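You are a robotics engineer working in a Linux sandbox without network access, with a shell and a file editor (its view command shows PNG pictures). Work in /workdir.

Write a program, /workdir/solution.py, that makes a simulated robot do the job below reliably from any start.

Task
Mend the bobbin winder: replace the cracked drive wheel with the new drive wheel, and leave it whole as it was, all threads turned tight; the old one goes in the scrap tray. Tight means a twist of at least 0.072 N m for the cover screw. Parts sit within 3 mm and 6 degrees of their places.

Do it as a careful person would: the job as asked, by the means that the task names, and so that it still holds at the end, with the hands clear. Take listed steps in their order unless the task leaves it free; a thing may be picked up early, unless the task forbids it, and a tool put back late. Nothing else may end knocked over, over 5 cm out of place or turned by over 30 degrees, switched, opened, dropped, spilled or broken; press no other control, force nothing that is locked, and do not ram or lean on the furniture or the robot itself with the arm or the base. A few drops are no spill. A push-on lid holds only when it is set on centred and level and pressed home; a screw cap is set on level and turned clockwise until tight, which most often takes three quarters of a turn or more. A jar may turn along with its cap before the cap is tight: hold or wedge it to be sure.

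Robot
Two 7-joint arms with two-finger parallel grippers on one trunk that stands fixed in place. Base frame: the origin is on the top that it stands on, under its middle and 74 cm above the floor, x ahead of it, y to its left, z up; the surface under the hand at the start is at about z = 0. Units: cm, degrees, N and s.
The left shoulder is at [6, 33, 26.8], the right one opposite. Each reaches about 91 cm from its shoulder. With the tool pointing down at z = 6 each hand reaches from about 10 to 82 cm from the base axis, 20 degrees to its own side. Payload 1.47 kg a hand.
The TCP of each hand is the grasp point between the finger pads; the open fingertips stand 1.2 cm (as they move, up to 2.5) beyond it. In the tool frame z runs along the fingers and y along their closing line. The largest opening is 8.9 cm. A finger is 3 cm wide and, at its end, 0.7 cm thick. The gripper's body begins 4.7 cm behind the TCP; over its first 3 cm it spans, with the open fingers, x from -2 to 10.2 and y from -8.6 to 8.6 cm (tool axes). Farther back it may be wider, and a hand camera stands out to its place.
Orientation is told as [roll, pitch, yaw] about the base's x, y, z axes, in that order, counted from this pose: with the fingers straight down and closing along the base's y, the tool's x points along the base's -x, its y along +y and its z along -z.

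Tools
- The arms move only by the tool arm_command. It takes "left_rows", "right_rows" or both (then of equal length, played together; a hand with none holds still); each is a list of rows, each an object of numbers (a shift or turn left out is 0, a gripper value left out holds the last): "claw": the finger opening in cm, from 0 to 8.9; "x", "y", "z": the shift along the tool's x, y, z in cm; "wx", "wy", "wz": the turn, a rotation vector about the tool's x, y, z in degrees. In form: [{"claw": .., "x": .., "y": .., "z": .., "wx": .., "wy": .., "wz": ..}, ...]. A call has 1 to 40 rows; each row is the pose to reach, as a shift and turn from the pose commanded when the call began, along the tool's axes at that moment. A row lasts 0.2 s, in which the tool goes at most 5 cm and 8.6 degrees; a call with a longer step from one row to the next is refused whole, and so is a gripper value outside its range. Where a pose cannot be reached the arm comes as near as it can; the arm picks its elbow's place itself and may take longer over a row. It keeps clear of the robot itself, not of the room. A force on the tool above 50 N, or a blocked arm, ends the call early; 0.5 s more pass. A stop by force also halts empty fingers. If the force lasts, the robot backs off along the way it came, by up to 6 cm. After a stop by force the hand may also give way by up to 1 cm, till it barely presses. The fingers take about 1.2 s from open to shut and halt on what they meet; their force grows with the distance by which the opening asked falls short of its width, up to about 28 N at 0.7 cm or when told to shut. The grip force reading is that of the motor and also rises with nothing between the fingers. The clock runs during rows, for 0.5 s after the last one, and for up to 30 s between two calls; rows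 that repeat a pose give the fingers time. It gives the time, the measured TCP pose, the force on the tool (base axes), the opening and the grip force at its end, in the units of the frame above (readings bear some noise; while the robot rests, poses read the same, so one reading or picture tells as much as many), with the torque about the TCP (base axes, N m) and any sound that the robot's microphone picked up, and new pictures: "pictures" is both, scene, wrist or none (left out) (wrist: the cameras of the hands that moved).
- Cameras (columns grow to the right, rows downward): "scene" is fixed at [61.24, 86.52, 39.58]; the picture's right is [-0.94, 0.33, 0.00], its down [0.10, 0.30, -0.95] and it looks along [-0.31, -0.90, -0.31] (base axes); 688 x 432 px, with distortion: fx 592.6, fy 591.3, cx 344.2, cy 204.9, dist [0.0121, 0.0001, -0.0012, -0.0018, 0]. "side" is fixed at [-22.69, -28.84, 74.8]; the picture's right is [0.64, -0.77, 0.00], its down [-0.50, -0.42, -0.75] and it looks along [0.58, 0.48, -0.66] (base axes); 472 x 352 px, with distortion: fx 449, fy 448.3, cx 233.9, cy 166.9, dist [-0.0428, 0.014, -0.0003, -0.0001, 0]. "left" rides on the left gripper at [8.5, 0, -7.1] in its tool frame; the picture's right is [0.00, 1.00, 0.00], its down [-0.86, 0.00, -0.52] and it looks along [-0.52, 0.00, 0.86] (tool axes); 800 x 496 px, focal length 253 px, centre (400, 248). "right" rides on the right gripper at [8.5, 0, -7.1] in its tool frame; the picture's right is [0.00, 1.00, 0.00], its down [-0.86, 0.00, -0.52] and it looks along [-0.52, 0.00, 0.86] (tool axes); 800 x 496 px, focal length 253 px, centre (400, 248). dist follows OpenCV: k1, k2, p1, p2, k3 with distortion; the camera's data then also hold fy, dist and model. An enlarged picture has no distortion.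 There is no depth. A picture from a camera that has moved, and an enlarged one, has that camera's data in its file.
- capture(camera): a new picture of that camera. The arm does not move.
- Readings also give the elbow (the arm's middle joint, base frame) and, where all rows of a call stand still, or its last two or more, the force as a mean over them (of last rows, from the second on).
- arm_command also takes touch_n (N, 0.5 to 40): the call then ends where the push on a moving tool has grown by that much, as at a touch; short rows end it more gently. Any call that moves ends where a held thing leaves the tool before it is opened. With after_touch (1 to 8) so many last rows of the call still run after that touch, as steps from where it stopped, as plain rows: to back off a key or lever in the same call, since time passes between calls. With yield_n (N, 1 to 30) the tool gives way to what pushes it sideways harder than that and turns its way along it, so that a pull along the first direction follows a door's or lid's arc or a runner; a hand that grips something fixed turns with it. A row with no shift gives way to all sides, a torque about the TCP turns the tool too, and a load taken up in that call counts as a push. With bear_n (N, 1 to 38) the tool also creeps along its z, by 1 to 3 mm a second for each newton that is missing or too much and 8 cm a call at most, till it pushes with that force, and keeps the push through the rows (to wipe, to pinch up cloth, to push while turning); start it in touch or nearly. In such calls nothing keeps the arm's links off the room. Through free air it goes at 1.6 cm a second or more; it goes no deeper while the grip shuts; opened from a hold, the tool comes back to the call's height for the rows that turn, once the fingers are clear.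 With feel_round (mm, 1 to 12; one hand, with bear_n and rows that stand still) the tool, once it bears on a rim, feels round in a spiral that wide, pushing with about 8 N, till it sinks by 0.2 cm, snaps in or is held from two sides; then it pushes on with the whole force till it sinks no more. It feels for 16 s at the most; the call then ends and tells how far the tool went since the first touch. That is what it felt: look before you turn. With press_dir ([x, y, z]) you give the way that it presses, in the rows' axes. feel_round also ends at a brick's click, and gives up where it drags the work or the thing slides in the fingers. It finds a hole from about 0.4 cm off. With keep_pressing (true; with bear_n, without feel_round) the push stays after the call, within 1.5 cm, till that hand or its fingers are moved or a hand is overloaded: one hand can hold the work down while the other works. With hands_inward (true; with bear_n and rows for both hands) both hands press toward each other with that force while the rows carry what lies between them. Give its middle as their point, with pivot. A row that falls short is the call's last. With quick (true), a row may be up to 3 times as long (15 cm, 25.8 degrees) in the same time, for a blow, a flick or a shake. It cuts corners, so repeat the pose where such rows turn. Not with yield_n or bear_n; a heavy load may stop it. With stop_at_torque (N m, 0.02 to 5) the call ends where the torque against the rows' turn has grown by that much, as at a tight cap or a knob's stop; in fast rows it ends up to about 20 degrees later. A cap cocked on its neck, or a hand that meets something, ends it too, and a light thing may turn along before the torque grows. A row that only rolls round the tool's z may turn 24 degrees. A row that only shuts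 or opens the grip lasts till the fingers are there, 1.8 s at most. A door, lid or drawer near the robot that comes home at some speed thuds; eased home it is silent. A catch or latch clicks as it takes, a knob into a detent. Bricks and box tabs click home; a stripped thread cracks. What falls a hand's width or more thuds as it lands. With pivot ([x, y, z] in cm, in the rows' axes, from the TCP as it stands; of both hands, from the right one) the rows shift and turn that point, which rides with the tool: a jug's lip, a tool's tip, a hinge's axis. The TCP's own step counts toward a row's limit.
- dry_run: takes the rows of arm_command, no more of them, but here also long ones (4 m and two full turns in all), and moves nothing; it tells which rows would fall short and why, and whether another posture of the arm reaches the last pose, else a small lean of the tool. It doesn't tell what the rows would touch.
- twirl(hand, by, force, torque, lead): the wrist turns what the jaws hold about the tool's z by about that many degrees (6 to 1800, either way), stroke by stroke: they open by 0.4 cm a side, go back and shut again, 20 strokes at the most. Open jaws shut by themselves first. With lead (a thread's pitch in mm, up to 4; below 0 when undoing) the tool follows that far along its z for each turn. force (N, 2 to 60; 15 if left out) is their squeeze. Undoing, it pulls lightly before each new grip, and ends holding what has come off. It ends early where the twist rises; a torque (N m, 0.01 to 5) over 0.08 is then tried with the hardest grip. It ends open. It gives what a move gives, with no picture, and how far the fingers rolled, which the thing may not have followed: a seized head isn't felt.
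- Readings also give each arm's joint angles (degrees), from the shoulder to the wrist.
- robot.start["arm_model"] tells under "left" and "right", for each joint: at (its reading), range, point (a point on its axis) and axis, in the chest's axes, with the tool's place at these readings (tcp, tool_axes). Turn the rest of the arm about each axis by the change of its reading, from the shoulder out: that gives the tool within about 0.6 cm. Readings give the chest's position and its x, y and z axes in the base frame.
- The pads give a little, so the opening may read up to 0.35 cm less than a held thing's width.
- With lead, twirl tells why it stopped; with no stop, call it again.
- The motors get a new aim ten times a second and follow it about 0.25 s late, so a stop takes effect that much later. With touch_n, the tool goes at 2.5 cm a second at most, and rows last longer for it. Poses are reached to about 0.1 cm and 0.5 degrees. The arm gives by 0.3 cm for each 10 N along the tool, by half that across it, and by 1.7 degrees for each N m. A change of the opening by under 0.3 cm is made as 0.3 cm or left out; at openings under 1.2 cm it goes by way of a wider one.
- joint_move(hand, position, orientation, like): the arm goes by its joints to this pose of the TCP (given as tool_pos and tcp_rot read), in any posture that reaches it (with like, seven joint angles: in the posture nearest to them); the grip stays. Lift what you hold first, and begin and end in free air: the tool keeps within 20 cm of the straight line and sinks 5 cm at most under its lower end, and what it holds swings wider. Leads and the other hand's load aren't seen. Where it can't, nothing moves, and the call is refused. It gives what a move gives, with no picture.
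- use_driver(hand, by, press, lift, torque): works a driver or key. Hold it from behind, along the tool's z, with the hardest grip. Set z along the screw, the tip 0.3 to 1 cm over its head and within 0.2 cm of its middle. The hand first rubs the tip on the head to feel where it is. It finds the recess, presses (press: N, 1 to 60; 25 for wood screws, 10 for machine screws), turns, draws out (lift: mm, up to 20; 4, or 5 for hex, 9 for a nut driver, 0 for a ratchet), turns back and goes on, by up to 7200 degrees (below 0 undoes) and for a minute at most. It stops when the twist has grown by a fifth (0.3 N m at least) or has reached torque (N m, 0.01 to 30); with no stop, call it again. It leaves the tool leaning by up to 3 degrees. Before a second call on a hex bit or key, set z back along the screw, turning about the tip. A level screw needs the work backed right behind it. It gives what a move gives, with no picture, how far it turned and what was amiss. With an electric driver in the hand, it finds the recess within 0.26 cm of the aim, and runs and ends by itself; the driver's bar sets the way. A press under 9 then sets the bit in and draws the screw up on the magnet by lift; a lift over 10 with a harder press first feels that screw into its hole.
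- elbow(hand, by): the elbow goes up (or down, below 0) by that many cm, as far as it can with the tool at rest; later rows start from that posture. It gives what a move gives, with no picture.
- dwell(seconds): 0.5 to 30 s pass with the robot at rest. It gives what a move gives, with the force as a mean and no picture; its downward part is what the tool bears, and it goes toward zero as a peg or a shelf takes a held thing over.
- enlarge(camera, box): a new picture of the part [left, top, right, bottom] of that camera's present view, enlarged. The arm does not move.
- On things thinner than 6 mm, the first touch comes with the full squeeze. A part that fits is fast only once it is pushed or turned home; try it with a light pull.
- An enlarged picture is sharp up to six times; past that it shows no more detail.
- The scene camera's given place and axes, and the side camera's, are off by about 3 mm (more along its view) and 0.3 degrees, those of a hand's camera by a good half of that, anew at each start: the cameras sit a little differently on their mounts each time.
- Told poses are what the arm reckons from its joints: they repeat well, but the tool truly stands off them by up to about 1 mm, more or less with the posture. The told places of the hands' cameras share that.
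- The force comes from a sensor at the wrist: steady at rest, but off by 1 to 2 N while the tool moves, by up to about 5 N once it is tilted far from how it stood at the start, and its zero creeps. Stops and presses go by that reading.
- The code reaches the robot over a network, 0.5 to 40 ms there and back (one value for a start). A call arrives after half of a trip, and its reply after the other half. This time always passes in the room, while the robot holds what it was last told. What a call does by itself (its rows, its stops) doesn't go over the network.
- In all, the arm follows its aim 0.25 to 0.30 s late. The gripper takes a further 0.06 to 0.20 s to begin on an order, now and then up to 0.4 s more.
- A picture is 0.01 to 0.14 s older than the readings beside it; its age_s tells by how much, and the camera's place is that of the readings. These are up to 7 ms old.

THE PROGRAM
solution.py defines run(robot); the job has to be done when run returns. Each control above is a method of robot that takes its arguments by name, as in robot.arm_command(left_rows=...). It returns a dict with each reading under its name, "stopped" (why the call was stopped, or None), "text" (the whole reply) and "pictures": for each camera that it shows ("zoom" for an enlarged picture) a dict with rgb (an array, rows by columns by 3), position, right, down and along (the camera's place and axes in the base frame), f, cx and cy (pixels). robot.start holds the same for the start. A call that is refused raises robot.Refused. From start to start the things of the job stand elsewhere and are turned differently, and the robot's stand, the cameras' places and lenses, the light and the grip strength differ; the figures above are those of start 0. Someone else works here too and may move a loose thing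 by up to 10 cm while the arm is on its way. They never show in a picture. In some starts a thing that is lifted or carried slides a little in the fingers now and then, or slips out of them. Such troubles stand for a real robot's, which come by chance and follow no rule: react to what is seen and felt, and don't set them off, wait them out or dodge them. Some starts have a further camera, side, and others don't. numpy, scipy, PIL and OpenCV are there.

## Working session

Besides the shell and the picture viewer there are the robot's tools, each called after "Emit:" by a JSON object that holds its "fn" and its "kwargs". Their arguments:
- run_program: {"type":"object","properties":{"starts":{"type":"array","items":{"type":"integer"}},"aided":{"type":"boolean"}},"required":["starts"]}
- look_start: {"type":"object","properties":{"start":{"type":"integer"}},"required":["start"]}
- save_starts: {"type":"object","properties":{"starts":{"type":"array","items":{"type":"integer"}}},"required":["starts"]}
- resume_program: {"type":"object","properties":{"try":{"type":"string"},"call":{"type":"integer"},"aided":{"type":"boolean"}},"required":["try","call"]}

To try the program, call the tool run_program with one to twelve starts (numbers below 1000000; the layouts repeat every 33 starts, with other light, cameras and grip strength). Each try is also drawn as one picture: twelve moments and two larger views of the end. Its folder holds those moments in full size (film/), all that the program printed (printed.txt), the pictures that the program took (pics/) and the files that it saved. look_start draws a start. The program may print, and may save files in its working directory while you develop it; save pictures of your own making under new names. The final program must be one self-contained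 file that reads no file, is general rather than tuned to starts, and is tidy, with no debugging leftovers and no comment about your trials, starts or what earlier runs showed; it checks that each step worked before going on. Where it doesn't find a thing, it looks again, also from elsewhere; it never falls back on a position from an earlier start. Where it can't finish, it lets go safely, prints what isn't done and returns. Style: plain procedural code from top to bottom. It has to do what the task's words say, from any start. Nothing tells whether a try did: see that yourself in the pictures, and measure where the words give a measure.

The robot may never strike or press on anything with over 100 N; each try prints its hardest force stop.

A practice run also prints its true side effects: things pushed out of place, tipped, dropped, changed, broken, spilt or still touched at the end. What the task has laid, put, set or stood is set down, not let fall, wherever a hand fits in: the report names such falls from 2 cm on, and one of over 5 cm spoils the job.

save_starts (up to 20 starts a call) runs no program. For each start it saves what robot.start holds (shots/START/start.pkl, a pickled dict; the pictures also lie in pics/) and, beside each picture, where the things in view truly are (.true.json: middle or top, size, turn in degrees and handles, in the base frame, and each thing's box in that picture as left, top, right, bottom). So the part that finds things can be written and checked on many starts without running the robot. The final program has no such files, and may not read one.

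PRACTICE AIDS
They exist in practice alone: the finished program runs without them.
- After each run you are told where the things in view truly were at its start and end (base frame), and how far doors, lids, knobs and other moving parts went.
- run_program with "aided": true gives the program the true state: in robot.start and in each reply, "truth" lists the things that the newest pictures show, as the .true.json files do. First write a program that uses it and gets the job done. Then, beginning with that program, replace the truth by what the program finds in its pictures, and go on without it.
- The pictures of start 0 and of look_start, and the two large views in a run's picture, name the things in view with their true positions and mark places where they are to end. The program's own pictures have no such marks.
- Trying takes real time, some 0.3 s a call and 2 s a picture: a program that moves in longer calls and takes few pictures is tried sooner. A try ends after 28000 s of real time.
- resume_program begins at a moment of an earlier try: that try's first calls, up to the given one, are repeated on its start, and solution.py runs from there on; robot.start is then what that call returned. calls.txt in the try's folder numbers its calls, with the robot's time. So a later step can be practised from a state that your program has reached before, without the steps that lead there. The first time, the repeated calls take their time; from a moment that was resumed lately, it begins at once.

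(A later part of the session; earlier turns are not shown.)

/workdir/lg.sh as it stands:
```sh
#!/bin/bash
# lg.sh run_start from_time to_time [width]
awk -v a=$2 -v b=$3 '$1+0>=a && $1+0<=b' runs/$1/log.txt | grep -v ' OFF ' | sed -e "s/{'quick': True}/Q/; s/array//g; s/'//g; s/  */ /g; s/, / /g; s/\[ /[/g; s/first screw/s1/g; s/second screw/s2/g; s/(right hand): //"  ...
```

View /workdir/v/a.png

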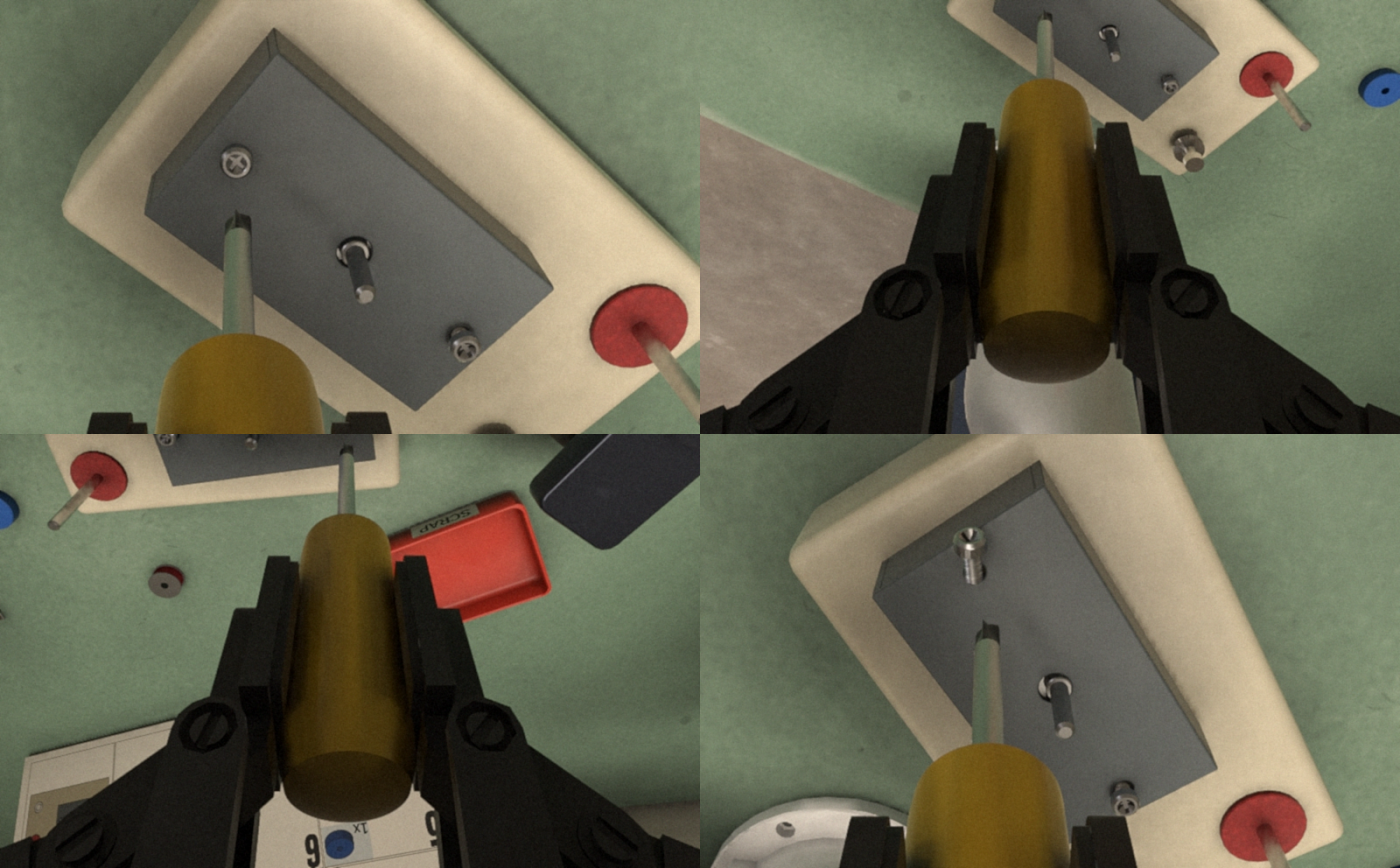

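```bash
cd /workdir && grep STEP runs/028_start5/log.txt | tr '\n' ';' | sed 's/  */ /g'; echo; cat > st.sh <<'E'
#!/bin/bash
# compact: time call rows opts F T w held
./lg.sh $1 $2 $3 300 | sed -E 's/^ *([0-9.]+) (#[0-9]+) r ([0-9]+) (Q|\{[^}]*\})? ?\[[^]]*\] \[[^ ]* [^ ]* ([^]]*)\] F (\[[^]]*\]) T ([^ ]*) w ([^ ]*) el [^ ]* J7 [^ ]* (\(held \((\[[^]]*\])\)\))?/\1 \2 \3 \4 y\5 F\6 T\7 w\8 \9/; s/\(held \(//; s/\)\)//; s/stopped in row//; s/quick: True //; s/stop_at_torque/sat/; s/touch_n: /t/' | cut -c1-${4:-130}
E
chmod +x st.sh; ./st.sh 028_start5 90 292 | grep -vE "F\[[^ ]* [^ ]* -?0\.[0-9]\].* 9\.[0-9]*\]" | head -70
```

```text
 0.0 #0 STEP None survey (); 13.3 #11 STEP None calibrate (); 21.5 #22 STEP bobbin park (); 38.9 #39 STEP collar park (); 84.8 #76 STEP driver undo ('first screw',); 178.5 #121 STEP driver undo ('second screw',); 260.6 #156 STEP driver seat (); 276.8 #169 STEP cover park (); 292.9 #187 STEP driver undo ('first screw',); 380.0 #230 STEP driver undo ('second screw',); 455.3 #263 STEP driver seat (); 491.4 #293 STEP old wheel scrap (); 511.4 #313 STEP new wheel seat (); 579.0 #402 STEP cover seat (); 611.1 #437 STEP driver tighten ('first screw',); 697.8 #482 STEP driver tighten ('second screw',); 913.5 #639 STEP driver seat (); 929.2 #652 STEP collar seat ();1040.9 #758 STEP None press_collar ();1048.1 #766 STEP bobbin seat ();
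91.6 #84 11 {t5} y-138.0 F[0.0 0.0 0.0] T0.01 w4.84 
93.2 #85 1  y-138.0 F[0.0 0.0 0.2] T0.01 w2.59 
95.8 #86 10 {t9} y-138.0 F[0.1 -0.1 -0.7] T-0.01 w2.59 [44.8  -35.41 5.21] 
98.4 #89 8 Q y-139.7 F[0.0 0.0 -0.8] T0.0 w2.59 [30.83 -15.29 12.28] 
 98.4 #90 fit 014_winder [0. 0. 0.] {winder: 0.86 body: 0.9 old wheel: 0.0 cover: 0.83 s1: 0.77 s2: 0.85 all: 0.83} (winder ([0.04
 98.4 #90 measured winder True [26.86 -13.6 0. ] -23.2 [8.84 8.81] [(in winder [29.6 -14.7 5.5] -23.0 0) (ive wheel [12.5 -40.7 1.
 99.8 #91 elbow [-7.2 -34.1 53.39]
 99.8 #92 fit 015_driver [0. 0. 0.] {driver: 0.86 all: 0.86} (driver ([-0.03 0.02 -0.04 0.38 0.04 -0. ]
 99.8 #92 fit 015_driver [0. 0. -0.25] {driver: 0.86 all: 0.86} (driver ([-0.03 0.02 -0.04 0.38 0.04 -0. ]
 99.8 #92 fit 015_driver [0. 0. 0.25] {driver: 0.86 all: 0.86} (driver ([-0.03 0.02 -0.04 0.38 0.04 -0. ]
 99.8 #92 fit 015_driver [0. 0. -0.55] {driver: 0.61 all: 0.61} (driver ([0.03 0.03 -0.22 0.2  -0.29 0. ]
 99.8 #92 fit 015_driver [0. 0. 0.55] {driver: 0.5 all: 0.5} (driver ([0.1  0.01 0.32 0.22 -0.51 0. ]
 99.8 #92 fit 015_driver [0. 0. 1.] {driver: 0.54 all: 0.54} (driver ([-0.05 0.03 0.52 -0.13 -2.85 -0. ]
 99.8 #92 fit 015_driver [0.4 0. 0. ] {driver: 0.54 all: 0.54} (driver ([0.29 0.02 -0.15 -0.16 -0.9  -0. ]
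 99.8 #92 fit 015_driver [0.4 0. -0.25] {driver: 0.86 all: 0.86} (driver ([-0.03 0.02 -0.04 0.38 0.04 -0. ]
 99.8 #92 fit 015_driver [0.4 0. 0.25] {driver: 0.54 all: 0.54} (driver ([0.16 0.03 0.16 -0.07 -0.73 -0. ]
 99.8 #92 fit 015_driver [0.4 0. -0.55] {driver: 0.86 all: 0.86} (driver ([-0.03 0.02 -0.04 0.38 0.04 -0. ]
 99.8 #92 fit 015_driver [0.4 0. 0.55] {driver: 0.53 all: 0.53} (driver ([0.02 0.02 0.35 0.08 -2.99 0. ]
 99.8 #92 fit 015_driver [0.4 0. 1. ] {driver: 0.5 all: 0.5} (driver ([-0.17 0.03 0.8  -0.18 -2.9  -0. ]
 99.8 #92 fit 015_driver [-0.4 0. 0. ] {driver: 0.86 all: 0.86} (driver ([-0.03 0.02 -0.04 0.38 0.04 -0. ]
 99.8 #92 fit 015_driver [-0.4 0. -0.25] {driver: 0.62 all: 0.62} (driver ([-0.  0.03 -0.15 0.24 -0.23 0. ]
 99.8 #92 fit 015_driver [-0.4 0. 0.25] {driver: 0.86 all: 0.86} (driver ([-0.03 0.02 -0.04 0.38 0.04 -0. ]
 99.8 #92 fit 015_driver [-0.4 0. -0.55] {driver: 0.44 all: 0.44} (driver ([0.17 0.02 -0.33 0.25 3.16 -0. ]
 99.8 #92 fit 015_driver [-0.4 0. 0.55] {driver: 0.86 all: 0.86} (driver ([-0.03 0.02 -0.04 0.38 0.04 -0. ]
 99.8 #92 fit 015_driver [-0.4 0. 1. ] {driver: 0.72 all: 0.72} (driver ([-0.18 0.03 0.25 0.37 0.21 -0. ]
101.7 #94 1 Q y-140.2 F[0.0 0.2 -0.6] T0.0 w2.59 [30.9  -15.39 10. ] 
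107.4 #98 14 Q y-5.1 F[0.4 -2.2 10.0] T-0.01 w2.59 [31.23 -15.33 8.78] 
114.2 #100 14 Q y-4.5 F[-0.3 3.1 0.3] T-0.01 w2.59 [31.01 -15.19 8.57] 
121.0 #102 14 Q y-5.1 F[-1.1 0.6 9.9] T-0.01 w2.59 [31.13 -15.02 8.85] 
127.9 #104 14 Q y-5.1 F[0.7 2.1 -0.3] T-0.03 w2.59 [31.06 -15.22 8.57] 
134.7 #106 14 Q y-5.1 F[-0.9 1.5 9.9] T0.0 w2.59 [31.11 -15.02 8.89] 
141.6 #108 14 Q y-4.8 F[1.9 3.0 -0.3] T-0.01 w2.59 [31.01 -15.15 8.63] 
148.5 #110 14 Q y-5.1 F[-1.3 1.5 5.3] T-0.02 w2.59 [30.93 -15.16 8.69] 
151.9 #111 14 Q y85.0 F[0.0 0.2 -0.6] T0.0 w2.59 [30.93 -15.33 9.5 ] 
155.3 #112 14 Q y-5.2 F[-0.7 2.4 4.5] T-0.01 w2.59 [31.  -15.16 8.74] 
162.1 #114 14 Q y-5.2 F[-0.9 0.8 5.6] T-0.03 w2.59 [31.04 -15.17 8.78] 
168.9 #116 14 Q y-5.4 F[0.4 2.2 8.4] T-0.01 w2.59 [31.26 -14.97 9.11] 
175.7 #118 14 Q y-5.0 F[0.9 3.0 0.0] T-0.01 w2.59 [31.06 -15.19 8.82] 
176.5 #119 1  y-5.0 F[1.6 2.8 -1.3] T-0.01 w2.59 [31.02 -15.2  8.9 ] 
178.5 #120 7 {t6} y-5.2 F[0.0 0.0 -0.7] T-0.01 w2.59 [30.94 -15.42 12.46] 
 178.5 #121 fit 016_driver [0. 0. 0.] {driver: 0.89 all: 0.89} (driver ([0.06 0.11 -0.05 -0.53 0.14 0. ]
 178.5 #121 STEP driver undo (s2,)
181.3 #124 10 Q y-120.0 F[0.1 0.0 -0.8] T0.0 w2.59 [22.76 -11.83 12.32] 
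 181.3 #125 fit 017_winder [0. 0. 0.] {winder: 0.86 body: 1.0 old wheel: 0.0 cover: 0.78 s1: 0.92 s2: 0.77 all: 0.84} (winder ([0.
 181.3 #125 measured winder True [26.95 -13.6 0.01] -23.1 [9.24 8.82] [(in winder [29.6 -14.7 5.5] -23.0 0) (ive wheel [12.5 -40.7
 182.8 #126 elbow [-8.51 -40.49 51.7]
 182.8 #127 fit 018_driver [0. 0. 0.] {driver: 0.92 all: 0.92} (driver ([-0.01 -0.04 -0.01 0.23 -0.15 -0. ]
189.5 #133 14 Q y14.8 F[-1.3 1.1 5.6] T0.0 w2.59 [22.91 -11.64 8.52] 
196.3 #135 14 Q y14.8 F[-0.4 1.9 9.2] T-0.02 w2.59 [23.12 -11.45 8.82] 
203.1 #137 14 Q y15.3 F[0.8 3.3 -0.8] T-0.01 w2.59 [22.92 -11.68 8.55] 
210.0 #139 14 Q y14.7 F[0.3 1.2 9.6] T-0.02 w2.59 [23.1  -11.52 8.82] 
216.8 #141 14 Q y15.1 F[0.6 2.4 -0.7] T-0.01 w2.59 [22.94 -11.67 8.56] 
223.6 #143 14 Q y15.0 F[-0.9 0.7 5.6] T-0.01 w2.59 [22.86 -11.68 8.6 ] 
230.5 #145 14 Q y14.7 F[0.1 1.0 9.2] T-0.01 w2.59 [23.04 -11.47 8.91] 
237.4 #147 14 Q y15.2 F[0.4 3.0 0.1] T-0.01 w2.59 [22.93 -11.66 8.64] 
244.2 #149 14 Q y14.8 F[-1.9 2.2 4.8] T-0.02 w2.56 [22.9  -11.68 8.7 ] 
251.0 #151 14 Q y14.7 F[-1.0 0.3 7.7] T0.01 w2.59 [22.96 -11.69 8.8 ] 
257.8 #153 14 Q y14.9 F[-0.2 1.3 3.7] T-0.01 w2.56 [22.95 -11.72 8.71] 
258.6 #154 1  y15.0 F[1.1 2.6 -1.6] T-0.01 w2.56 [22.93 -11.73 8.74] 
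260.6 #155 7 {t6} y14.8 F[0.1 0.0 -0.8] T-0.01 w2.56 [22.89 -11.96 12.34] 
 260.6 #156 fit 019_driver [0. 0. 0.] {driver: 0.9 all: 0.9} (driver ([0.05 0.13 -0.14 -0.61 0.46 0. ]
 260.6 #156 STEP driver seat ()
264.6 #159 14 Q y-171.8 F[0.1 -0.1 -0.6] T0.0 w2.56 [44.7  -35.41 7.95] 
 264.6 #160 fit 020_stand [0. 0. 0.] {stand: 0.94 all: 0.94} (stand ([-0.04 0.03 0.01 0.  0.  -0.03]
 264.6 #160 measured stand True [44.74 -35.4 0.02] -51.8 [9.24 9.25] []
265.6 #162 1 Q y-171.8 F[-0.2 -0.3 -0.6] T0.0 w2.56 [44.62 -35.44 6.45] 
 265.6 #163 fit 021_driver [0. 0. 0.] {driver: 0.91 all: 0.91} (driver ([0.01 -0.05 -0.03 0.22 -0.08 -0. ]
266.5 #164 1  y-171.8 F[0.0 -0.1 -0.8] T-0.02 w2.56 [44.72 -35.41 4.98] 
273.1 #165 30 {t3} y-171.8 F[0.3 -0.1 -0.4] T0.0 w2.56 [44.75 -35.37 0.52] 
274.4 #166 2 {t7} y-171.8 F[0.0 0.2 0.4] T0.0 w2.56 [44.79 -35.38 0.52]  2 TOUCH 
```

```bash
cd /workdir && sed -n 157,161p runs/028_start2/calls.txt | cut -c1-400; for r in 8 50; do echo == $r; ./st.sh 028_start$r 80 700 | grep -E "^[0-9.]+ #[0-9]+ [0-9]+ (Q|\{sat)" | grep -E "F\[[^ ]* [^ ]* ([2-9]|1[0-9])\.[0-9]\]" | awk '{printf "%s %s %s %s %s %s %s %s %s %s|\n",$1,$(NF-7),$(NF-6),$(NF-5),$(NF-4),$(NF-3),$(NF-2),$(NF-1),$NF,""}' | cut -c1-70 | paste - - ; done
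```

```text
157 241.6 s arm_command
158 245.1 s arm_command
159 248.5 s arm_command
160 249.2 s arm_command
161 251.2 s arm_command
== 8
99.2 F[-2.1 -2.0 6.9] T-0.01 w2.58 [35.95 -17.1 8.55] |	106.0 F[-1.8 -2.1 6.8] T-0.01 w2.58 [36.01 -17.08 8.58] |
112.7 F[-2.4 -1.7 7.1] T-0.01 w2.58 [35.94 -17.04 8.62] |	119.3 F[-1.7 -2.1 7.2] T-0.01 w2.58 [35.97 -17.06 8.67] |
126.0 F[-2.2 -2.1 7.2] T0.0 w2.58 [35.94 -17.06 8.74] |	132.6 F[-2.8 -1.5 7.2] T-0.01 w2.58 [35.95 -17.06 8.77] |
139.4 F[-2.6 -1.7 7.2] T-0.02 w2.58 [35.9 -17.01 8.82] |	146.1 F[-2.6 -2.0 7.2] T0.0 w2.58 [35.95 -17.05 8.86] |
152.7 F[-3.0 -1.6 7.7] T0.0 w2.58 [35.99 -17.06 8.86] |	159.5 F[-2.1 -2.1 7.1] T0.0 w2.58 [36.02 -17.03 8.86] |
172.2 F[-2.2 -2.7 7.8] T-0.01 w2.58 [27.16 -16.7 8.54] |	178.8 F[-2.1 -2.6 7.6] T-0.01 w2.58 [27.18 -16.74 8.57] |
185.5 F[-1.9 -2.7 7.4] T-0.01 w2.58 [27.2 -16.72 8.65] |	192.2 -2.0 6.9] T0.0 w2.58 [27.2 -16.72 8.7 ] |
199.0 F[-2.1 -2.1 7.1] T-0.01 w2.58 [27.16 -16.72 8.74] |	205.6 F[-1.8 -2.7 6.8] T0.0 w2.58 [27.18 -16.73 8.82] |
212.3 F[-2.0 -2.1 7.7] T-0.01 w2.58 [27.17 -16.72 8.85] |	218.9 -2.2 6.9] T0.0 w2.58 [27.2 -16.72 8.9 ] |
225.6 F[-1.9 -2.1 7.0] T0.0 w2.58 [27.21 -16.7 8.92] |	232.2 F[-1.6 -1.7 5.1] T0.01 w2.58 [27.21 -16.69 8.91] |
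433.2 F[-2.9 -1.1 8.4] T-0.02 w2.55 [36.04 -17.11 9.03] |	439.9 F[-1.6 -0.4 4.9] T-0.01 w2.55 [36. -17.1 8.86] |
446.5 -1.2 6.1] T-0.03 w2.55 [35.99 -17.08 8.8 ] |	454.4 F[-2.8 -0.8 6.7] T-0.02 w2.55 [35.98 -17.07 8.75] |
461.4 F[-0.9 -1.2 6.0] T-0.03 w2.55 [36. -17.07 8.67] |	516.7 F[-2.1 -0.1 4.3] T-0.01 w2.55 [35.99 -17.09 8.49] |
527.8 0.2 3.5] T0.61 w2.45 [36.04 -17. 8.4 ] |	542.6 F[-1.9 -1.8 6.3] T-0.03 w2.45 [27.27 -16.62 8.91] |
549.3 F[-2.5 -1.4 6.6] T-0.02 w2.45 [27.28 -16.61 8.85] |	556.4 F[-2.2 -1.5 6.5] T-0.01 w2.41 [27.26 -16.66 8.81] |
563.2 F[-1.8 -0.6 4.3] T-0.02 w2.41 [27.24 -16.66 8.73] |	584.3 F[-1.6 -2.2 4.6] T-0.02 w2.41 [27.26 -16.68 8.64] |
591.0 F[-2.2 -2.1 6.1] T-0.03 w2.41 [27.27 -16.62 8.54] |	602.2 F[-2.8 -1.7 6.2] T-0.01 w2.41 [27.24 -16.63 8.48] |
613.7 F[-1.4 -2.0 5.8] T-0.02 w2.41 [27.23 -16.66 8.42] |	
== 50
116.7 F[-1.4 -1.4 9.1] T-0.02 w2.6 [16.49 -19.57 8.55] |	123.6 F[-1.4 -1.2 7.3] T-0.01 w2.56 [16.46 -19.61 8.55] |
130.3 F[-0.6 -1.3 8.8] T0.0 w2.56 [16.44 -19.61 8.64] |	137.1 F[0.1 -0.3 6.5] T-0.02 w2.56 [16.49 -19.6 8.68] |
143.8 F[0.3 -1.3 7.0] T-0.01 w2.56 [16.46 -19.59 8.74] |	150.5 -0.8 6.4] T-0.01 w2.56 [16.49 -19.58 8.8 ] |
157.3 F[0.2 -0.1 5.7] T-0.01 w2.56 [16.5 -19.6 8.85] |	164.2 F[-0.1 0.0 5.3] T0.0 w2.56 [16.46 -19.57 8.89] |
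170.9 F[-1.0 0.0 6.3] T-0.01 w2.56 [16.41 -19.58 8.89] |	177.8 F[-1.1 -0.1 6.3] T-0.01 w2.56 [16.45 -19.55 8.89] |
192.7 F[-0.2 -1.0 6.7] T-0.02 w2.48 [8.43 -15.88 8.54] |	199.4 F[-0.3 -1.5 6.6] T-0.01 w2.48 [8.46 -15.86 8.57] |
206.1 -1.4 6.8] T-0.01 w2.44 [8.52 -15.81 8.6 ] |	212.9 F[-0.1 -0.8 7.1] T0.01 w2.44 [8.47 -15.89 8.65] |
219.6 -0.8 7.0] T-0.01 w2.44 [8.47 -15.87 8.7 ] |	226.4 F[-0.4 -0.7 6.9] T0.0 w2.4 [8.47 -15.86 8.76] |
233.1 F[-0.3 -0.6 7.1] T0.0 w2.4 [8.43 -15.86 8.79] |	239.8 F[-0.7 -0.5 7.0] T-0.01 w2.4 [8.46 -15.88 8.84] |
246.6 F[-1.5 -0.6 6.6] T0.01 w2.4 [8.43 -15.88 8.85] |	253.3 F[-0.5 -0.5 7.2] T0.0 w2.4 [8.43 -15.83 8.84] |
506.4 F[-1.6 -0.2 7.2] T0.02 w2.4 [16.48 -19.59 8.91] |	513.3 F[-0.7 0.6 6.1] T0.0 w2.4 [16.45 -19.53 8.83] |
537.0 F[-1.3 0.4 4.6] T-0.02 w2.4 [16.44 -19.59 8.72] |	543.8 F[-0.7 -1.0 6.0] T0.01 w2.4 [16.46 -19.57 8.67] |
551.4 F[-1.3 0.7 5.8] T0.01 w2.4 [16.47 -19.6 8.58] |	562.6 F[-1.2 -1.9 6.3] T0.0 w2.4 [16.45 -19.64 8.51] |
574.2 F[-2.0 -0.8 6.7] T0.0 w2.4 [16.47 -19.62 8.45] |	615.6 F[-0.4 -0.1 6.1] T0.0 w2.4 [8.46 -15.79 8.92] |
622.8 F[-1.5 -0.7 7.0] T0.0 w2.4 [8.44 -15.85 8.86] |	630.1 F[-1.1 -1.4 5.7] T0.01 w2.4 [8.48 -15.88 8.77] |
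651.7 -0.9 5.4] T0.01 w2.4 [8.45 -15.86 8.7 ] |	658.8 F[-1.7 -1.6 7.0] T0.01 w2.4 [8.43 -15.83 8.61] |
```

```bash
cd /workdir && ./st.sh 028_start8 446 535 | grep -v " fit " | cut -c1-150; ./st.sh 028_start50 513 537 | cut -c1-120
```

```text
446.5 #340 14 {sat: 0.08} y65.2 F[-1.1 -1.2 6.1] T-0.03 w2.55 [35.99 -17.08 8.8 ] 
449.9 #341 14 Q y-24.9 F[-0.2 0.0 -0.5] T-0.03 w2.55 [35.97 -17.06 9.63] 
454.4 #342 14 {sat: 0.08} y65.3 F[-2.8 -0.8 6.7] T-0.02 w2.55 [35.98 -17.07 8.75] 
457.7 #343 14 Q y-25.1 F[-0.1 0.4 -0.5] T-0.01 w2.55 [36.03 -17.09 9.52] 
461.4 #344 14 {sat: 0.08} y65.3 F[-0.9 -1.2 6.0] T-0.03 w2.55 [36.  -17.07 8.67] 
464.8 #345 14 Q y-24.8 F[-0.4 0.1 -0.5] T-0.02 w2.55 [36.06 -17.05 9.44] 
468.4 #346 14 {sat: 0.08} y65.9 F[-0.6 0.0 0.6] T-0.03 w2.55 [36.01 -17.05 8.61]  14 the torque grew by the amount asked; the comm
469.1 #347 1  y63.1 F[-2.0 -0.7 6.4] T-0.03 w2.55 [36.01 -17.05 8.61] 
469.9 #348 1  y60.3 F[-1.9 -0.8 6.4] T-0.04 w2.55 [36.02 -17.03 8.63] 
470.6 #349 1  y56.9 F[-1.3 0.3 5.7] T-0.01 w2.55 [36.03 -17.02 8.63] 
471.3 #350 1  y54.1 F[-1.8 0.0 6.0] T-0.01 w2.55 [36.02 -17.03 8.61] 
474.9 #351 15 Q y-25.0 F[-0.5 -0.3 -1.0] T-0.03 w2.55 [35.94 -17.01 9.47] 
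476.1 #352 14 {sat: 0.08} y-29.6 F[-0.4 0.2 0.7] T-0.02 w2.55 [36.  -17.03 8.62]  4 the torque grew by the amount asked; the comma
476.8 #353 1  y-32.6 F[-2.1 -0.4 6.0] T-0.01 w2.55 [36.01 -17.01 8.62] 
477.5 #354 1  y-35.5 F[-2.2 -0.9 6.6] T-0.04 w2.55 [36.01 -17.02 8.62] 
478.4 #355 1  y-38.7 F[-1.7 -0.6 6.4] T-0.02 w2.55 [36.02 -17.04 8.62] 
479.3 #356 1  y-41.5 F[-1.1 -1.4 6.0] T-0.03 w2.55 [36.03 -17.03 8.62] 
480.0 #357 1  y-44.5 F[-1.2 -0.5 6.1] T-0.01 w2.55 [36.03 -17.02 8.61] 
480.7 #358 1  y-47.5 F[-1.2 -0.2 6.1] T-0.01 w2.55 [36.02 -17.03 8.6 ] 
481.5 #359 1  y-50.3 F[-1.4 -0.2 5.9] T-0.02 w2.55 [36.02 -17.02 8.6 ] 
482.3 #360 1  y-53.7 F[-2.3 -0.7 6.6] T-0.03 w2.55 [36.03 -17.01 8.6 ] 
483.0 #361 1  y-56.7 F[-1.5 0.0 5.6] T-0.02 w2.55 [36.04 -17.02 8.6 ] 
483.7 #362 1  y-59.5 F[-0.5 -1.3 5.8] T-0.04 w2.55 [36.03 -17.03 8.6 ] 
484.6 #363 1  y-62.7 F[-1.3 -0.4 5.9] T-0.02 w2.55 [36.05 -17.01 8.6 ] 
485.3 #364 1  y-65.7 F[-1.5 -0.2 5.8] T-0.02 w2.55 [36.03 -17.03 8.6 ] 
486.0 #365 1  y-68.7 F[-1.3 -1.6 6.0] T-0.02 w2.55 [36.05 -17.02 8.62] 
486.7 #366 1  y-71.5 F[-0.5 -1.1 5.3] T-0.02 w2.55 [36.05 -17.03 8.62] 
487.5 #367 1  y-74.5 F[-2.3 -0.7 6.3] T-0.02 w2.55 [36.04 -17.03 8.62] 
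489.0 #368 5 Q y-24.8 F[-0.6 0.1 -0.6] T-0.02 w2.55 [35.93 -17.  9.44] 
495.2 #369 36 {sat: 0.08} y163.3 F[-0.5 0.0 0.4] T-0.02 w2.55 [36.08 -17.16 8.56]  25 the torque grew by the amount asked; the com
495.9 #370 1  y160.1 F[-0.7 -2.0 5.9] T-0.02 w2.55 [36.08 -17.17 8.56] 
496.6 #371 1  y157.2 F[-1.4 -2.7 6.1] T-0.03 w2.55 [36.07 -17.16 8.56] 
497.4 #372 1  y154.4 F[-2.0 -2.3 6.3] T-0.02 w2.55 [36.06 -17.17 8.56] 
498.1 #373 1  y151.2 F[-1.9 -2.5 6.5] T-0.01 w2.55 [36.05 -17.17 8.55] 
498.8 #374 1  y148.0 F[-1.3 -2.9 6.2] T0.0 w2.55 [36.03 -17.16 8.55] 
499.5 #375 1  y145.1 F[-2.8 -1.5 6.6] T-0.01 w2.55 [36.03 -17.17 8.55] 
500.3 #376 1  y142.3 F[-1.8 -2.4 6.4] T-0.02 w2.55 [36.04 -17.15 8.55] 
501.0 #377 1  y139.2 F[-1.7 -2.4 5.7] T-0.01 w2.55 [36.03 -17.15 8.55] 
501.7 #378 1  y136.1 F[-2.2 -2.1 6.4] T-0.01 w2.55 [36.03 -17.15 8.55] 
502.4 #379 1  y133.3 F[-1.5 -1.8 6.0] T-0.02 w2.55 [36.02 -17.15 8.55] 
503.2 #380 1  y130.1 F[-2.0 -2.4 6.4] T-0.03 w2.55 [36.02 -17.15 8.55] 
503.9 #381 1  y127.2 F[-3.1 -1.7 6.9] T-0.01 w2.55 [36.01 -17.13 8.55] 
504.6 #382 1  y124.2 F[-2.5 -1.1 6.5] T-0.02 w2.55 [36.02 -17.14 8.55] 
505.4 #383 1  y121.4 F[-2.9 -1.6 6.8] T-0.01 w2.55 [36.  -17.13 8.55] 
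506.1 #384 1  y118.0 F[-2.2 0.2 5.8] T-0.01 w2.55 [36.02 -17.13 8.55] 
509.0 #385 12 Q y-25.1 F[-0.5 0.2 -0.6] T-0.02 w2.55 [36.13 -17.08 9.41] 
516.7 #386 36 {sat: 0.08} y64.7 F[-2.1 -0.1 4.3] T-0.01 w2.55 [35.99 -17.09 8.49] 
520.1 #387 14 Q y-25.4 F[-0.8 0.1 -0.5] T-0.03 w2.55 [35.98 -17.06 9.22] 
527.8 #388 36 {sat: 0.08} y66.4 F[-1.1 0.2 3.5] T0.61 w2.45 [36.04 -17.  8.4 ] 
528.5 #389 1  y67.9 F[-1.1 0.3 3.5] T-0.03 w2.45 [36.05 -16.99 8.4 ] 
529.2 #390 1  y67.9 F[-0.9 0.1 -0.5] T-0.02 w2.45 [36.02 -17.  8.52] 
531.2 #391 7 {t6} y67.9 F[-0.6 -0.1 -0.7] T-0.02 w2.45 [35.98 -17.06 12. ] 
 531.2 #392 STEP driver tighten (s2,)
534.2 #395 12 Q y-140.2 F[-0.3 0.0 -0.6] T-0.02 w2.45 [27.21 -16.66 12.83] 
 534.2 #396 measured winder True [31.65 -16.83 0.03] -2.6 [8.82 9.3] [(in winder [34.6 -17.0 5.5] -3.0 0) (ive wheel [31.6 -16.9 6
513.3 #415 14 {sat: 0.08} y104.9 F[-0.7 0.6 6.1] T0.0 w2.4 [16.45 -19.53 8.83] 
516.7 #416 14 Q y15.0 F[-0.3 0.7 0.1] T-0.01 w2.4 [16.38 -19.55 9.59] 
519.0 #417 14 {sat: 0.08} y-114.1 F[-1.2 1.0 1.4] T-0.01 w2.4 [16.47 -19.48 8.8 ]  10 the torque grew by the amount aske
519.9 #418 1  y-117.2 F[-0.4 1.3 7.6] T-0.01 w2.4 [16.49 -19.48 8.8 ] 
520.7 #419 1  y-119.9 F[-1.2 1.4 5.8] T-0.01 w2.4 [16.46 -19.48 8.78] 
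521.4 #420 1  y-123.1 F[0.3 1.1 5.7] T0.01 w2.4 [16.48 -19.49 8.78] 
522.2 #421 1  y-126.1 F[-0.5 1.7 5.7] T-0.01 w2.4 [16.49 -19.47 8.78] 
523.0 #422 1  y-129.2 F[0.2 -0.3 6.2] T0.0 w2.4 [16.51 -19.48 8.79] 
524.0 #423 1  y-132.1 F[-0.8 -0.1 5.8] T0.0 w2.4 [16.51 -19.5  8.79] 
524.7 #424 1  y-135.3 F[-1.8 1.9 6.5] T0.01 w2.4 [16.52 -19.49 8.79] 
525.5 #425 1  y-138.0 F[-0.2 1.5 5.8] T0.0 w2.4 [16.52 -19.5  8.79] 
526.3 #426 1  y-141.1 F[-0.2 1.5 6.0] T0.0 w2.4 [16.52 -19.5  8.79] 
527.2 #427 1  y-144.1 F[-0.5 1.8 5.4] T0.01 w2.4 [16.53 -19.51 8.79] 
528.0 #428 1  y-147.0 F[0.2 1.8 5.9] T0.01 w2.4 [16.52 -19.5  8.78] 
528.8 #429 1  y-150.3 F[-0.3 0.4 5.9] T-0.02 w2.4 [16.52 -19.5  8.78] 
529.5 #430 1  y-153.1 F[-0.7 0.1 5.9] T0.01 w2.4 [16.53 -19.5  8.78] 
530.3 #431 1  y-156.3 F[1.1 0.9 5.4] T0.0 w2.4 [16.53 -19.52 8.78] 
531.1 #432 1  y-159.1 F[-0.2 0.6 6.0] T0.0 w2.4 [16.51 -19.54 8.79] 
533.7 #433 10 Q y15.1 F[-0.2 0.8 -0.2] T0.0 w2.4 [16.4  -19.6  9.56] 
537.0 #434 14 {sat: 0.08} y105.0 F[-1.3 0.4 4.6] T-0.02 w2.4 [16.44 -19.59 8.72] 
```

```bash
cd /workdir && for r in 8 50 5; do echo == $r; ./st.sh 028_start$r 430 1000 | grep -E "^[0-9]" | grep -B2 -A1 -E "T0\.(0[7-9]|[1-9])" | cut -c1-100; done; grep -n "#388" runs/028_start8/log.txt
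```

```text
== 8
516.7 #386 36 {sat: 0.08} y64.7 F[-2.1 -0.1 4.3] T-0.01 w2.55 [35.99 -17.09 8.49] 
520.1 #387 14 Q y-25.4 F[-0.8 0.1 -0.5] T-0.03 w2.55 [35.98 -17.06 9.22] 
527.8 #388 36 {sat: 0.08} y66.4 F[-1.1 0.2 3.5] T0.61 w2.45 [36.04 -17.  8.4 ] 
528.5 #389 1  y67.9 F[-1.1 0.3 3.5] T-0.03 w2.45 [36.05 -16.99 8.4 ] 
--
619.9 #437 36 {sat: 0.08} y-71.2 F[-0.6 -0.1 0.5] T-0.02 w2.41 [27.23 -16.66 8.4 ]  12 the torque gr
620.6 #438 1  y-74.2 F[-2.4 -1.1 6.6] T0.0 w2.41 [27.22 -16.63 8.42] 
621.3 #439 1  y-77.0 F[-3.6 -2.1 9.3] T0.08 w2.41 [27.22 -16.61 8.42] 
622.0 #440 1  y-80.1 F[-3.4 -2.4 8.9] T0.13 w2.41 [27.25 -16.58 8.39] 
622.8 #441 1  y-83.0 F[-2.8 -1.5 8.6] T0.14 w2.41 [27.26 -16.57 8.39] 
623.5 #442 1  y-80.6 F[-1.8 -0.9 6.5] T-0.04 w2.41 [27.26 -16.56 8.39] 
== 50
577.6 #443 14 Q y15.2 F[-0.7 0.3 -0.2] T0.0 w2.4 [16.43 -19.63 9.18] 
584.0 #444 36 {sat: 0.08} y-174.4 F[-0.3 0.3 0.8] T-0.01 w2.4 [16.48 -19.58 8.4 ]  27 the torque gre
584.8 #445 1  y-176.9 F[-1.3 0.4 6.6] T0.14 w2.4 [16.48 -19.58 8.4 ] 
585.5 #446 1  y-179.4 F[-0.6 -1.1 6.7] T0.25 w2.4 [16.48 -19.58 8.4 ] 
586.3 #447 1  y-177.4 F[-0.2 -0.4 4.2] T-0.02 w2.4 [16.49 -19.59 8.4 ] 
--
705.2 #532 14 Q y35.2 F[-0.9 0.0 -0.2] T0.01 w2.4 [8.46 -15.83 9.26] 
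711.5 #533 36 {sat: 0.08} y-163.4 F[-0.8 0.1 0.7] T-0.01 w2.4 [8.51 -15.87 8.42]  28 the torque grew
712.3 #534 1  y-165.8 F[-0.1 -2.8 7.5] T0.19 w2.4 [8.52 -15.85 8.41] 
713.0 #535 1  y-163.7 F[-1.3 -0.9 4.9] T-0.01 w2.4 [8.53 -15.82 8.41] 
== 5
690.2 #473 36 {sat: 0.08} y91.3 F[0.0 0.2 1.2] T-0.01 w2.52 [30.83 -15.38 8.44]  36 the torque grew 
691.0 #474 1  y88.3 F[-1.7 0.2 7.2] T0.01 w2.52 [30.83 -15.35 8.42] 
691.8 #475 1  y85.6 F[-1.2 0.4 6.8] T0.1 w2.52 [30.82 -15.36 8.42] 
692.6 #476 1  y82.5 F[-1.3 0.3 6.8] T0.09 w2.52 [30.82 -15.34 8.42] 
693.4 #477 1  y79.7 F[-1.2 0.4 7.0] T0.11 w2.52 [30.81 -15.34 8.43] 
694.2 #478 1  y76.8 F[-2.4 0.8 7.0] T0.17 w2.52 [30.81 -15.35 8.42] 
695.0 #479 1  y79.1 F[-0.8 -0.4 5.1] T-0.03 w2.52 [30.82 -15.34 8.42] 
--
886.5 #612 1  y-24.5 F[-1.9 -4.3 6.5] T0.03 w2.39 [22.76 -12.37 8.22] 
887.3 #613 1  y-27.7 F[-2.0 -4.2 6.5] T0.03 w2.39 [22.75 -12.38 8.23] 
888.1 #614 1  y-30.5 F[-2.3 -4.1 6.5] T0.07 w2.39 [22.73 -12.37 8.22] 
888.9 #615 1  y-27.8 F[-1.4 -3.6 4.5] T-0.01 w2.39 [22.76 -12.37 8.22] 
--
898.6 #630 1 Q y-139.9 F[-0.4 0.4 -0.1] T-0.01 w2.39 [22.69 -12.09 10.05] 
900.9 #633 8 Q y-5.3 F[-0.3 0.3 -0.2] T-0.02 w2.39 [22.76 -12.1  9.22] 
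909.1 #634 36 {sat: 0.08} y85.0 F[-0.3 0.3 1.4] T0.1 w2.45 [22.66 -12.09 8.18] 
909.9 #635 1  y82.6 F[-1.6 -0.8 8.4] T0.28 w2.39 [22.7  -11.97 8.19] 
910.7 #636 1  y84.8 F[-1.3 0.3 6.6] T-0.02 w2.39 [22.71 -11.97 8.19] 
349: 527.8 #388     r 36 {'quick': True, 'stop_at_torque': 0.08} [36.01, -17.03, 20.64] [-0.3, -0.2, 66.4] F [-1.1, 0.2, 3.5] T 0.61 w 2.45 el 55 J7 134 ('held', array([ 36.04, -17.  ,   8.4 ]))  
```

```bash
cd /workdir && ./st.sh 028_start8 244 312 | grep -v " fit .*0\.[0-7][0-9]*}" | awk 'NR<14 || NR>44' | cut -c1-135; echo; ./st.sh 028_start8 655 735 | grep -vE " 1  y" | awk 'NR<14 || NR>27' | cut -c1-150
```

```text
245.6 #162 24 {t3} y-162.1 F[-0.3 0.2 0.3] T0.0 w2.58 [51.14 -29.67 3.46]  6 TOUCH 
246.3 #163 1  y-162.0 F[-0.2 0.1 -0.6] T0.0 w2.58 [51.18 -29.58 3.98] 
248.0 #164 24 {t3} y-162.1 F[-0.1 -0.1 0.4] T0.0 w2.58 [51.2  -29.52 3.46]  6 TOUCH 
248.7 #165 1  y-162.0 F[-0.2 0.1 -0.5] T0.0 w2.55 [51.02 -29.57 4. ] 
250.4 #166 24 {t3} y-162.1 F[0.1 -0.1 0.6] T0.0 w2.55 [51.08 -29.61 3.46]  6 TOUCH 
251.1 #167 1  y-162.1 F[-0.1 -0.1 -0.6] T0.01 w2.55 [51.27 -29.68 3.97] 
252.8 #168 24 {t3} y-162.1 F[-0.3 0.0 0.6] T0.0 w2.55 [51.24 -29.69 3.44]  6 TOUCH 
253.6 #169 1  y-162.0 F[-0.3 0.0 -0.7] T0.0 w2.55 [51.13 -29.44 3.96] 
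255.2 #170 23 {t3} y-162.1 F[0.2 -0.2 0.6] T0.0 w2.55 [51.14 -29.53 3.47]  6 TOUCH 
256.8 #171 1  y-162.5 F[1.5 0.9 1.2] T0.01 w2.55 [51.05 -29.79 3.97] 
258.3 #172 24 {t3} y-162.5 F[0.1 0.2 1.1] T0.0 w2.55 [50.95 -29.77 3.45]  5 TOUCH 
259.8 #173 1  y-162.5 F[-0.5 -0.3 -0.4] T0.0 w2.55 [51.19 -29.61 3.98] 
261.6 #174 24 {t3} y-162.5 F[-0.2 -0.1 0.0] T0.0 w2.55 [51.15 -29.62 3.47]  6 TOUCH 
 296.5 #208 measured stand True [51.18 -29.62 0.04] -42.2 [9.35 9.25] []
297.4 #210 1 Q y177.7 F[-0.2 0.0 -0.5] T0.0 w2.55 [51.21 -29.6  6.5 ] 
 297.4 #211 fit 023_driver [0. 0. 0.] {driver: 0.97 all: 0.97} (driver ([-0.  0.03 0.01 -0.19 0.27 0. ]
298.2 #212 1  y177.7 F[-0.4 0.2 -0.9] T-0.01 w2.55 [51.19 -29.7  4.89] 
304.7 #213 30 {t3} y177.8 F[-0.4 0.2 0.4] T0.0 w2.55 [51.17 -29.66 0.55] 
305.6 #214 2 {t7} y177.8 F[-2.0 0.0 5.8] T0.0 w2.55 [51.19 -29.68 0.55] 
307.2 #215 1  y177.8 F[-0.1 0.1 0.1] T0.0 w4.96 
308.1 #216 2  y177.8 F[0.1 0.3 0.2] T-0.01 w4.96 
 308.1 #217 fit 024_driver [0. 0. 0.] {driver: 0.81 all: 0.81} (driver ([0.02 -0.09 0.04 -2.34 0.84 0. ]
 308.1 #217 STEP cover park ()
309.8 #220 5 Q y177.7 F[-0.4 0.3 0.5] T0.0 w7.96 
 309.8 #221 fit 025_winder [0. 0. 0.] {winder: 0.94 body: 1.0 old wheel: 0.0 cover: 0.93 s1: 0.87 s2: 0.77 all: 0.9} (winder ([-0.
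 309.8 #221 measured winder True [31.62 -16.83 0.01] -2.8 [9.32 9.35] [(in winder [34.6 -17.0 5.5] -3.0 0) (ive wheel [38.2 -45.8 
310.8 #223 1 Q y177.7 F[-0.4 0.1 0.1] T-0.01 w7.96 
311.5 #224 1  y177.2 F[-0.3 0.1 0.2] T0.01 w7.96 

655.0 #477 24 {t3} y-142.7 F[-1.0 0.0 -0.5] T-0.02 w2.99 [31.63 -16.82 10.88]  10 TOUCH 
657.4 #479 19 {t3} y-142.7 F[-0.7 0.0 -0.1] T-0.01 w2.99 [31.66 -16.85 10.9 ]  6 TOUCH 
659.6 #481 19 {t3} y-142.7 F[-0.8 0.1 -0.1] T-0.01 w2.99 [31.73 -16.71 11.02]  5 TOUCH 
662.1 #483 20 {t3} y-142.7 F[-0.7 0.0 -0.4] T-0.02 w2.99 [31.57 -16.82 10.82]  7 TOUCH 
664.3 #485 19 {t3} y-142.7 F[-0.7 0.0 0.1] T-0.02 w2.99 [31.77 -16.89 10.99]  5 TOUCH 
666.8 #487 20 {t3} y-142.4 F[-0.8 0.0 0.0] T-0.03 w2.99 [31.63 -16.68 10.98]  5 TOUCH 
669.4 #489 20 {t3} y-142.4 F[-0.4 0.8 -0.7] T-0.02 w2.99 [31.55 -16.87 10.8 ]  7 TOUCH 
671.6 #491 19 {t3} y-142.4 F[-0.6 0.1 0.3] T-0.01 w2.99 [31.78 -16.78 11. ]  5 TOUCH 
674.1 #493 20 {t3} y-142.4 F[-0.3 -0.3 0.2] T-0.02 w2.99 [31.46 -16.73 10.91]  6 TOUCH 
676.6 #495 20 {t3} y-142.9 F[-1.0 0.1 0.1] T-0.02 w2.99 [31.7  -16.95 10.97]  6 TOUCH 
678.9 #497 20 {t3} y-142.9 F[-0.6 0.4 0.3] T-0.02 w2.99 [31.66 -16.63 11. ]  5 TOUCH 
681.4 #499 20 {t3} y-142.4 F[0.0 0.2 0.5] T-0.01 w2.99 [31.49 -16.88 10.88]  6 TOUCH 
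683.6 #501 19 {t3} y-142.4 F[-0.8 0.0 0.3] T-0.02 w2.99 [31.85 -16.83 10.99]  5 TOUCH 
713.3 #531 2 Q y-160.1 F[-0.7 0.2 -0.4] T-0.02 w4.79 
 713.3 #532 fit 061_collar [0. 0. 0.] {collar: 0.95 all: 0.95} (collar ([-0.02 -0.02 0.01]
 713.3 #532 measured collar True [33.7 -31.88 0.01] 179.9 [8.83 8.81] [(in collar [33.7 -31.9 0.5] 18.0 0)]
714.1 #534 1 Q y-160.2 F[-0.8 0.2 -0.4] T-0.01 w4.79 
716.0 #536 3 {t5} y-159.9 F[-0.5 0.6 -0.1] T0.0 w4.79 
718.9 #538 5 {t9} y-160.2 F[-0.6 0.1 -0.3] T-0.02 w2.89 [33.65 -31.88 2.2 ] 
720.8 #542 6 Q y-122.4 F[-0.6 0.0 -0.4] T-0.02 w2.89 [31.62 -16.71 15. ] 
 720.8 #543 fit 062_winder [0. 0. 0.] {winder: 0.9 new wheel: 0.0 body: 0.65 cover: 0.84 s1: 0.86 s2: 0.87 all: 0.85} (winder ([-0
 720.8 #543 measured winder True [31.62 -16.82 0.03] -2.6 [8.84 8.81] [(in winder [34.6 -17.0 5.5] -3.0 0) (ive wheel [31.6 -16.9 
721.7 #545 1 Q y-122.6 F[-0.2 0.3 0.1] T-0.02 w2.89 [31.6  -16.73 13.57] 
 721.7 #546 fit 063_collar [0. 0. 0.] {collar: 0.96 all: 0.96} (collar ([0.01 -0.01 0.01 -0.04 -0.  0. ]
 721.7 #546 fit 063_collar [0. 0. 0.] {collar: 0.96 all: 0.96} (collar ([0.01 -0.01 0.01 -0.05 0.02 0. ]
725.0 #548 24 {t3} y-122.5 F[-0.7 0.2 -0.1] T-0.01 w2.89 [31.64 -16.83 10.9 ]  9 TOUCH 
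728.8 #550 20 {t3} y-122.5 F[-0.7 0.5 -0.2] T-0.02 w2.89 [31.55 -16.89 9.78]  13 TOUCH 
730.6 #552 12 {t3} y-122.5 F[-1.1 0.5 -0.4] T-0.02 w2.89 [31.58 -16.9  10.25]  2 TOUCH 
732.4 #554 15 {t3} y-122.5 F[-1.6 -0.5 -0.2] T-0.02 w2.89 [31.57 -16.88 10.73]  3 TOUCH 
```

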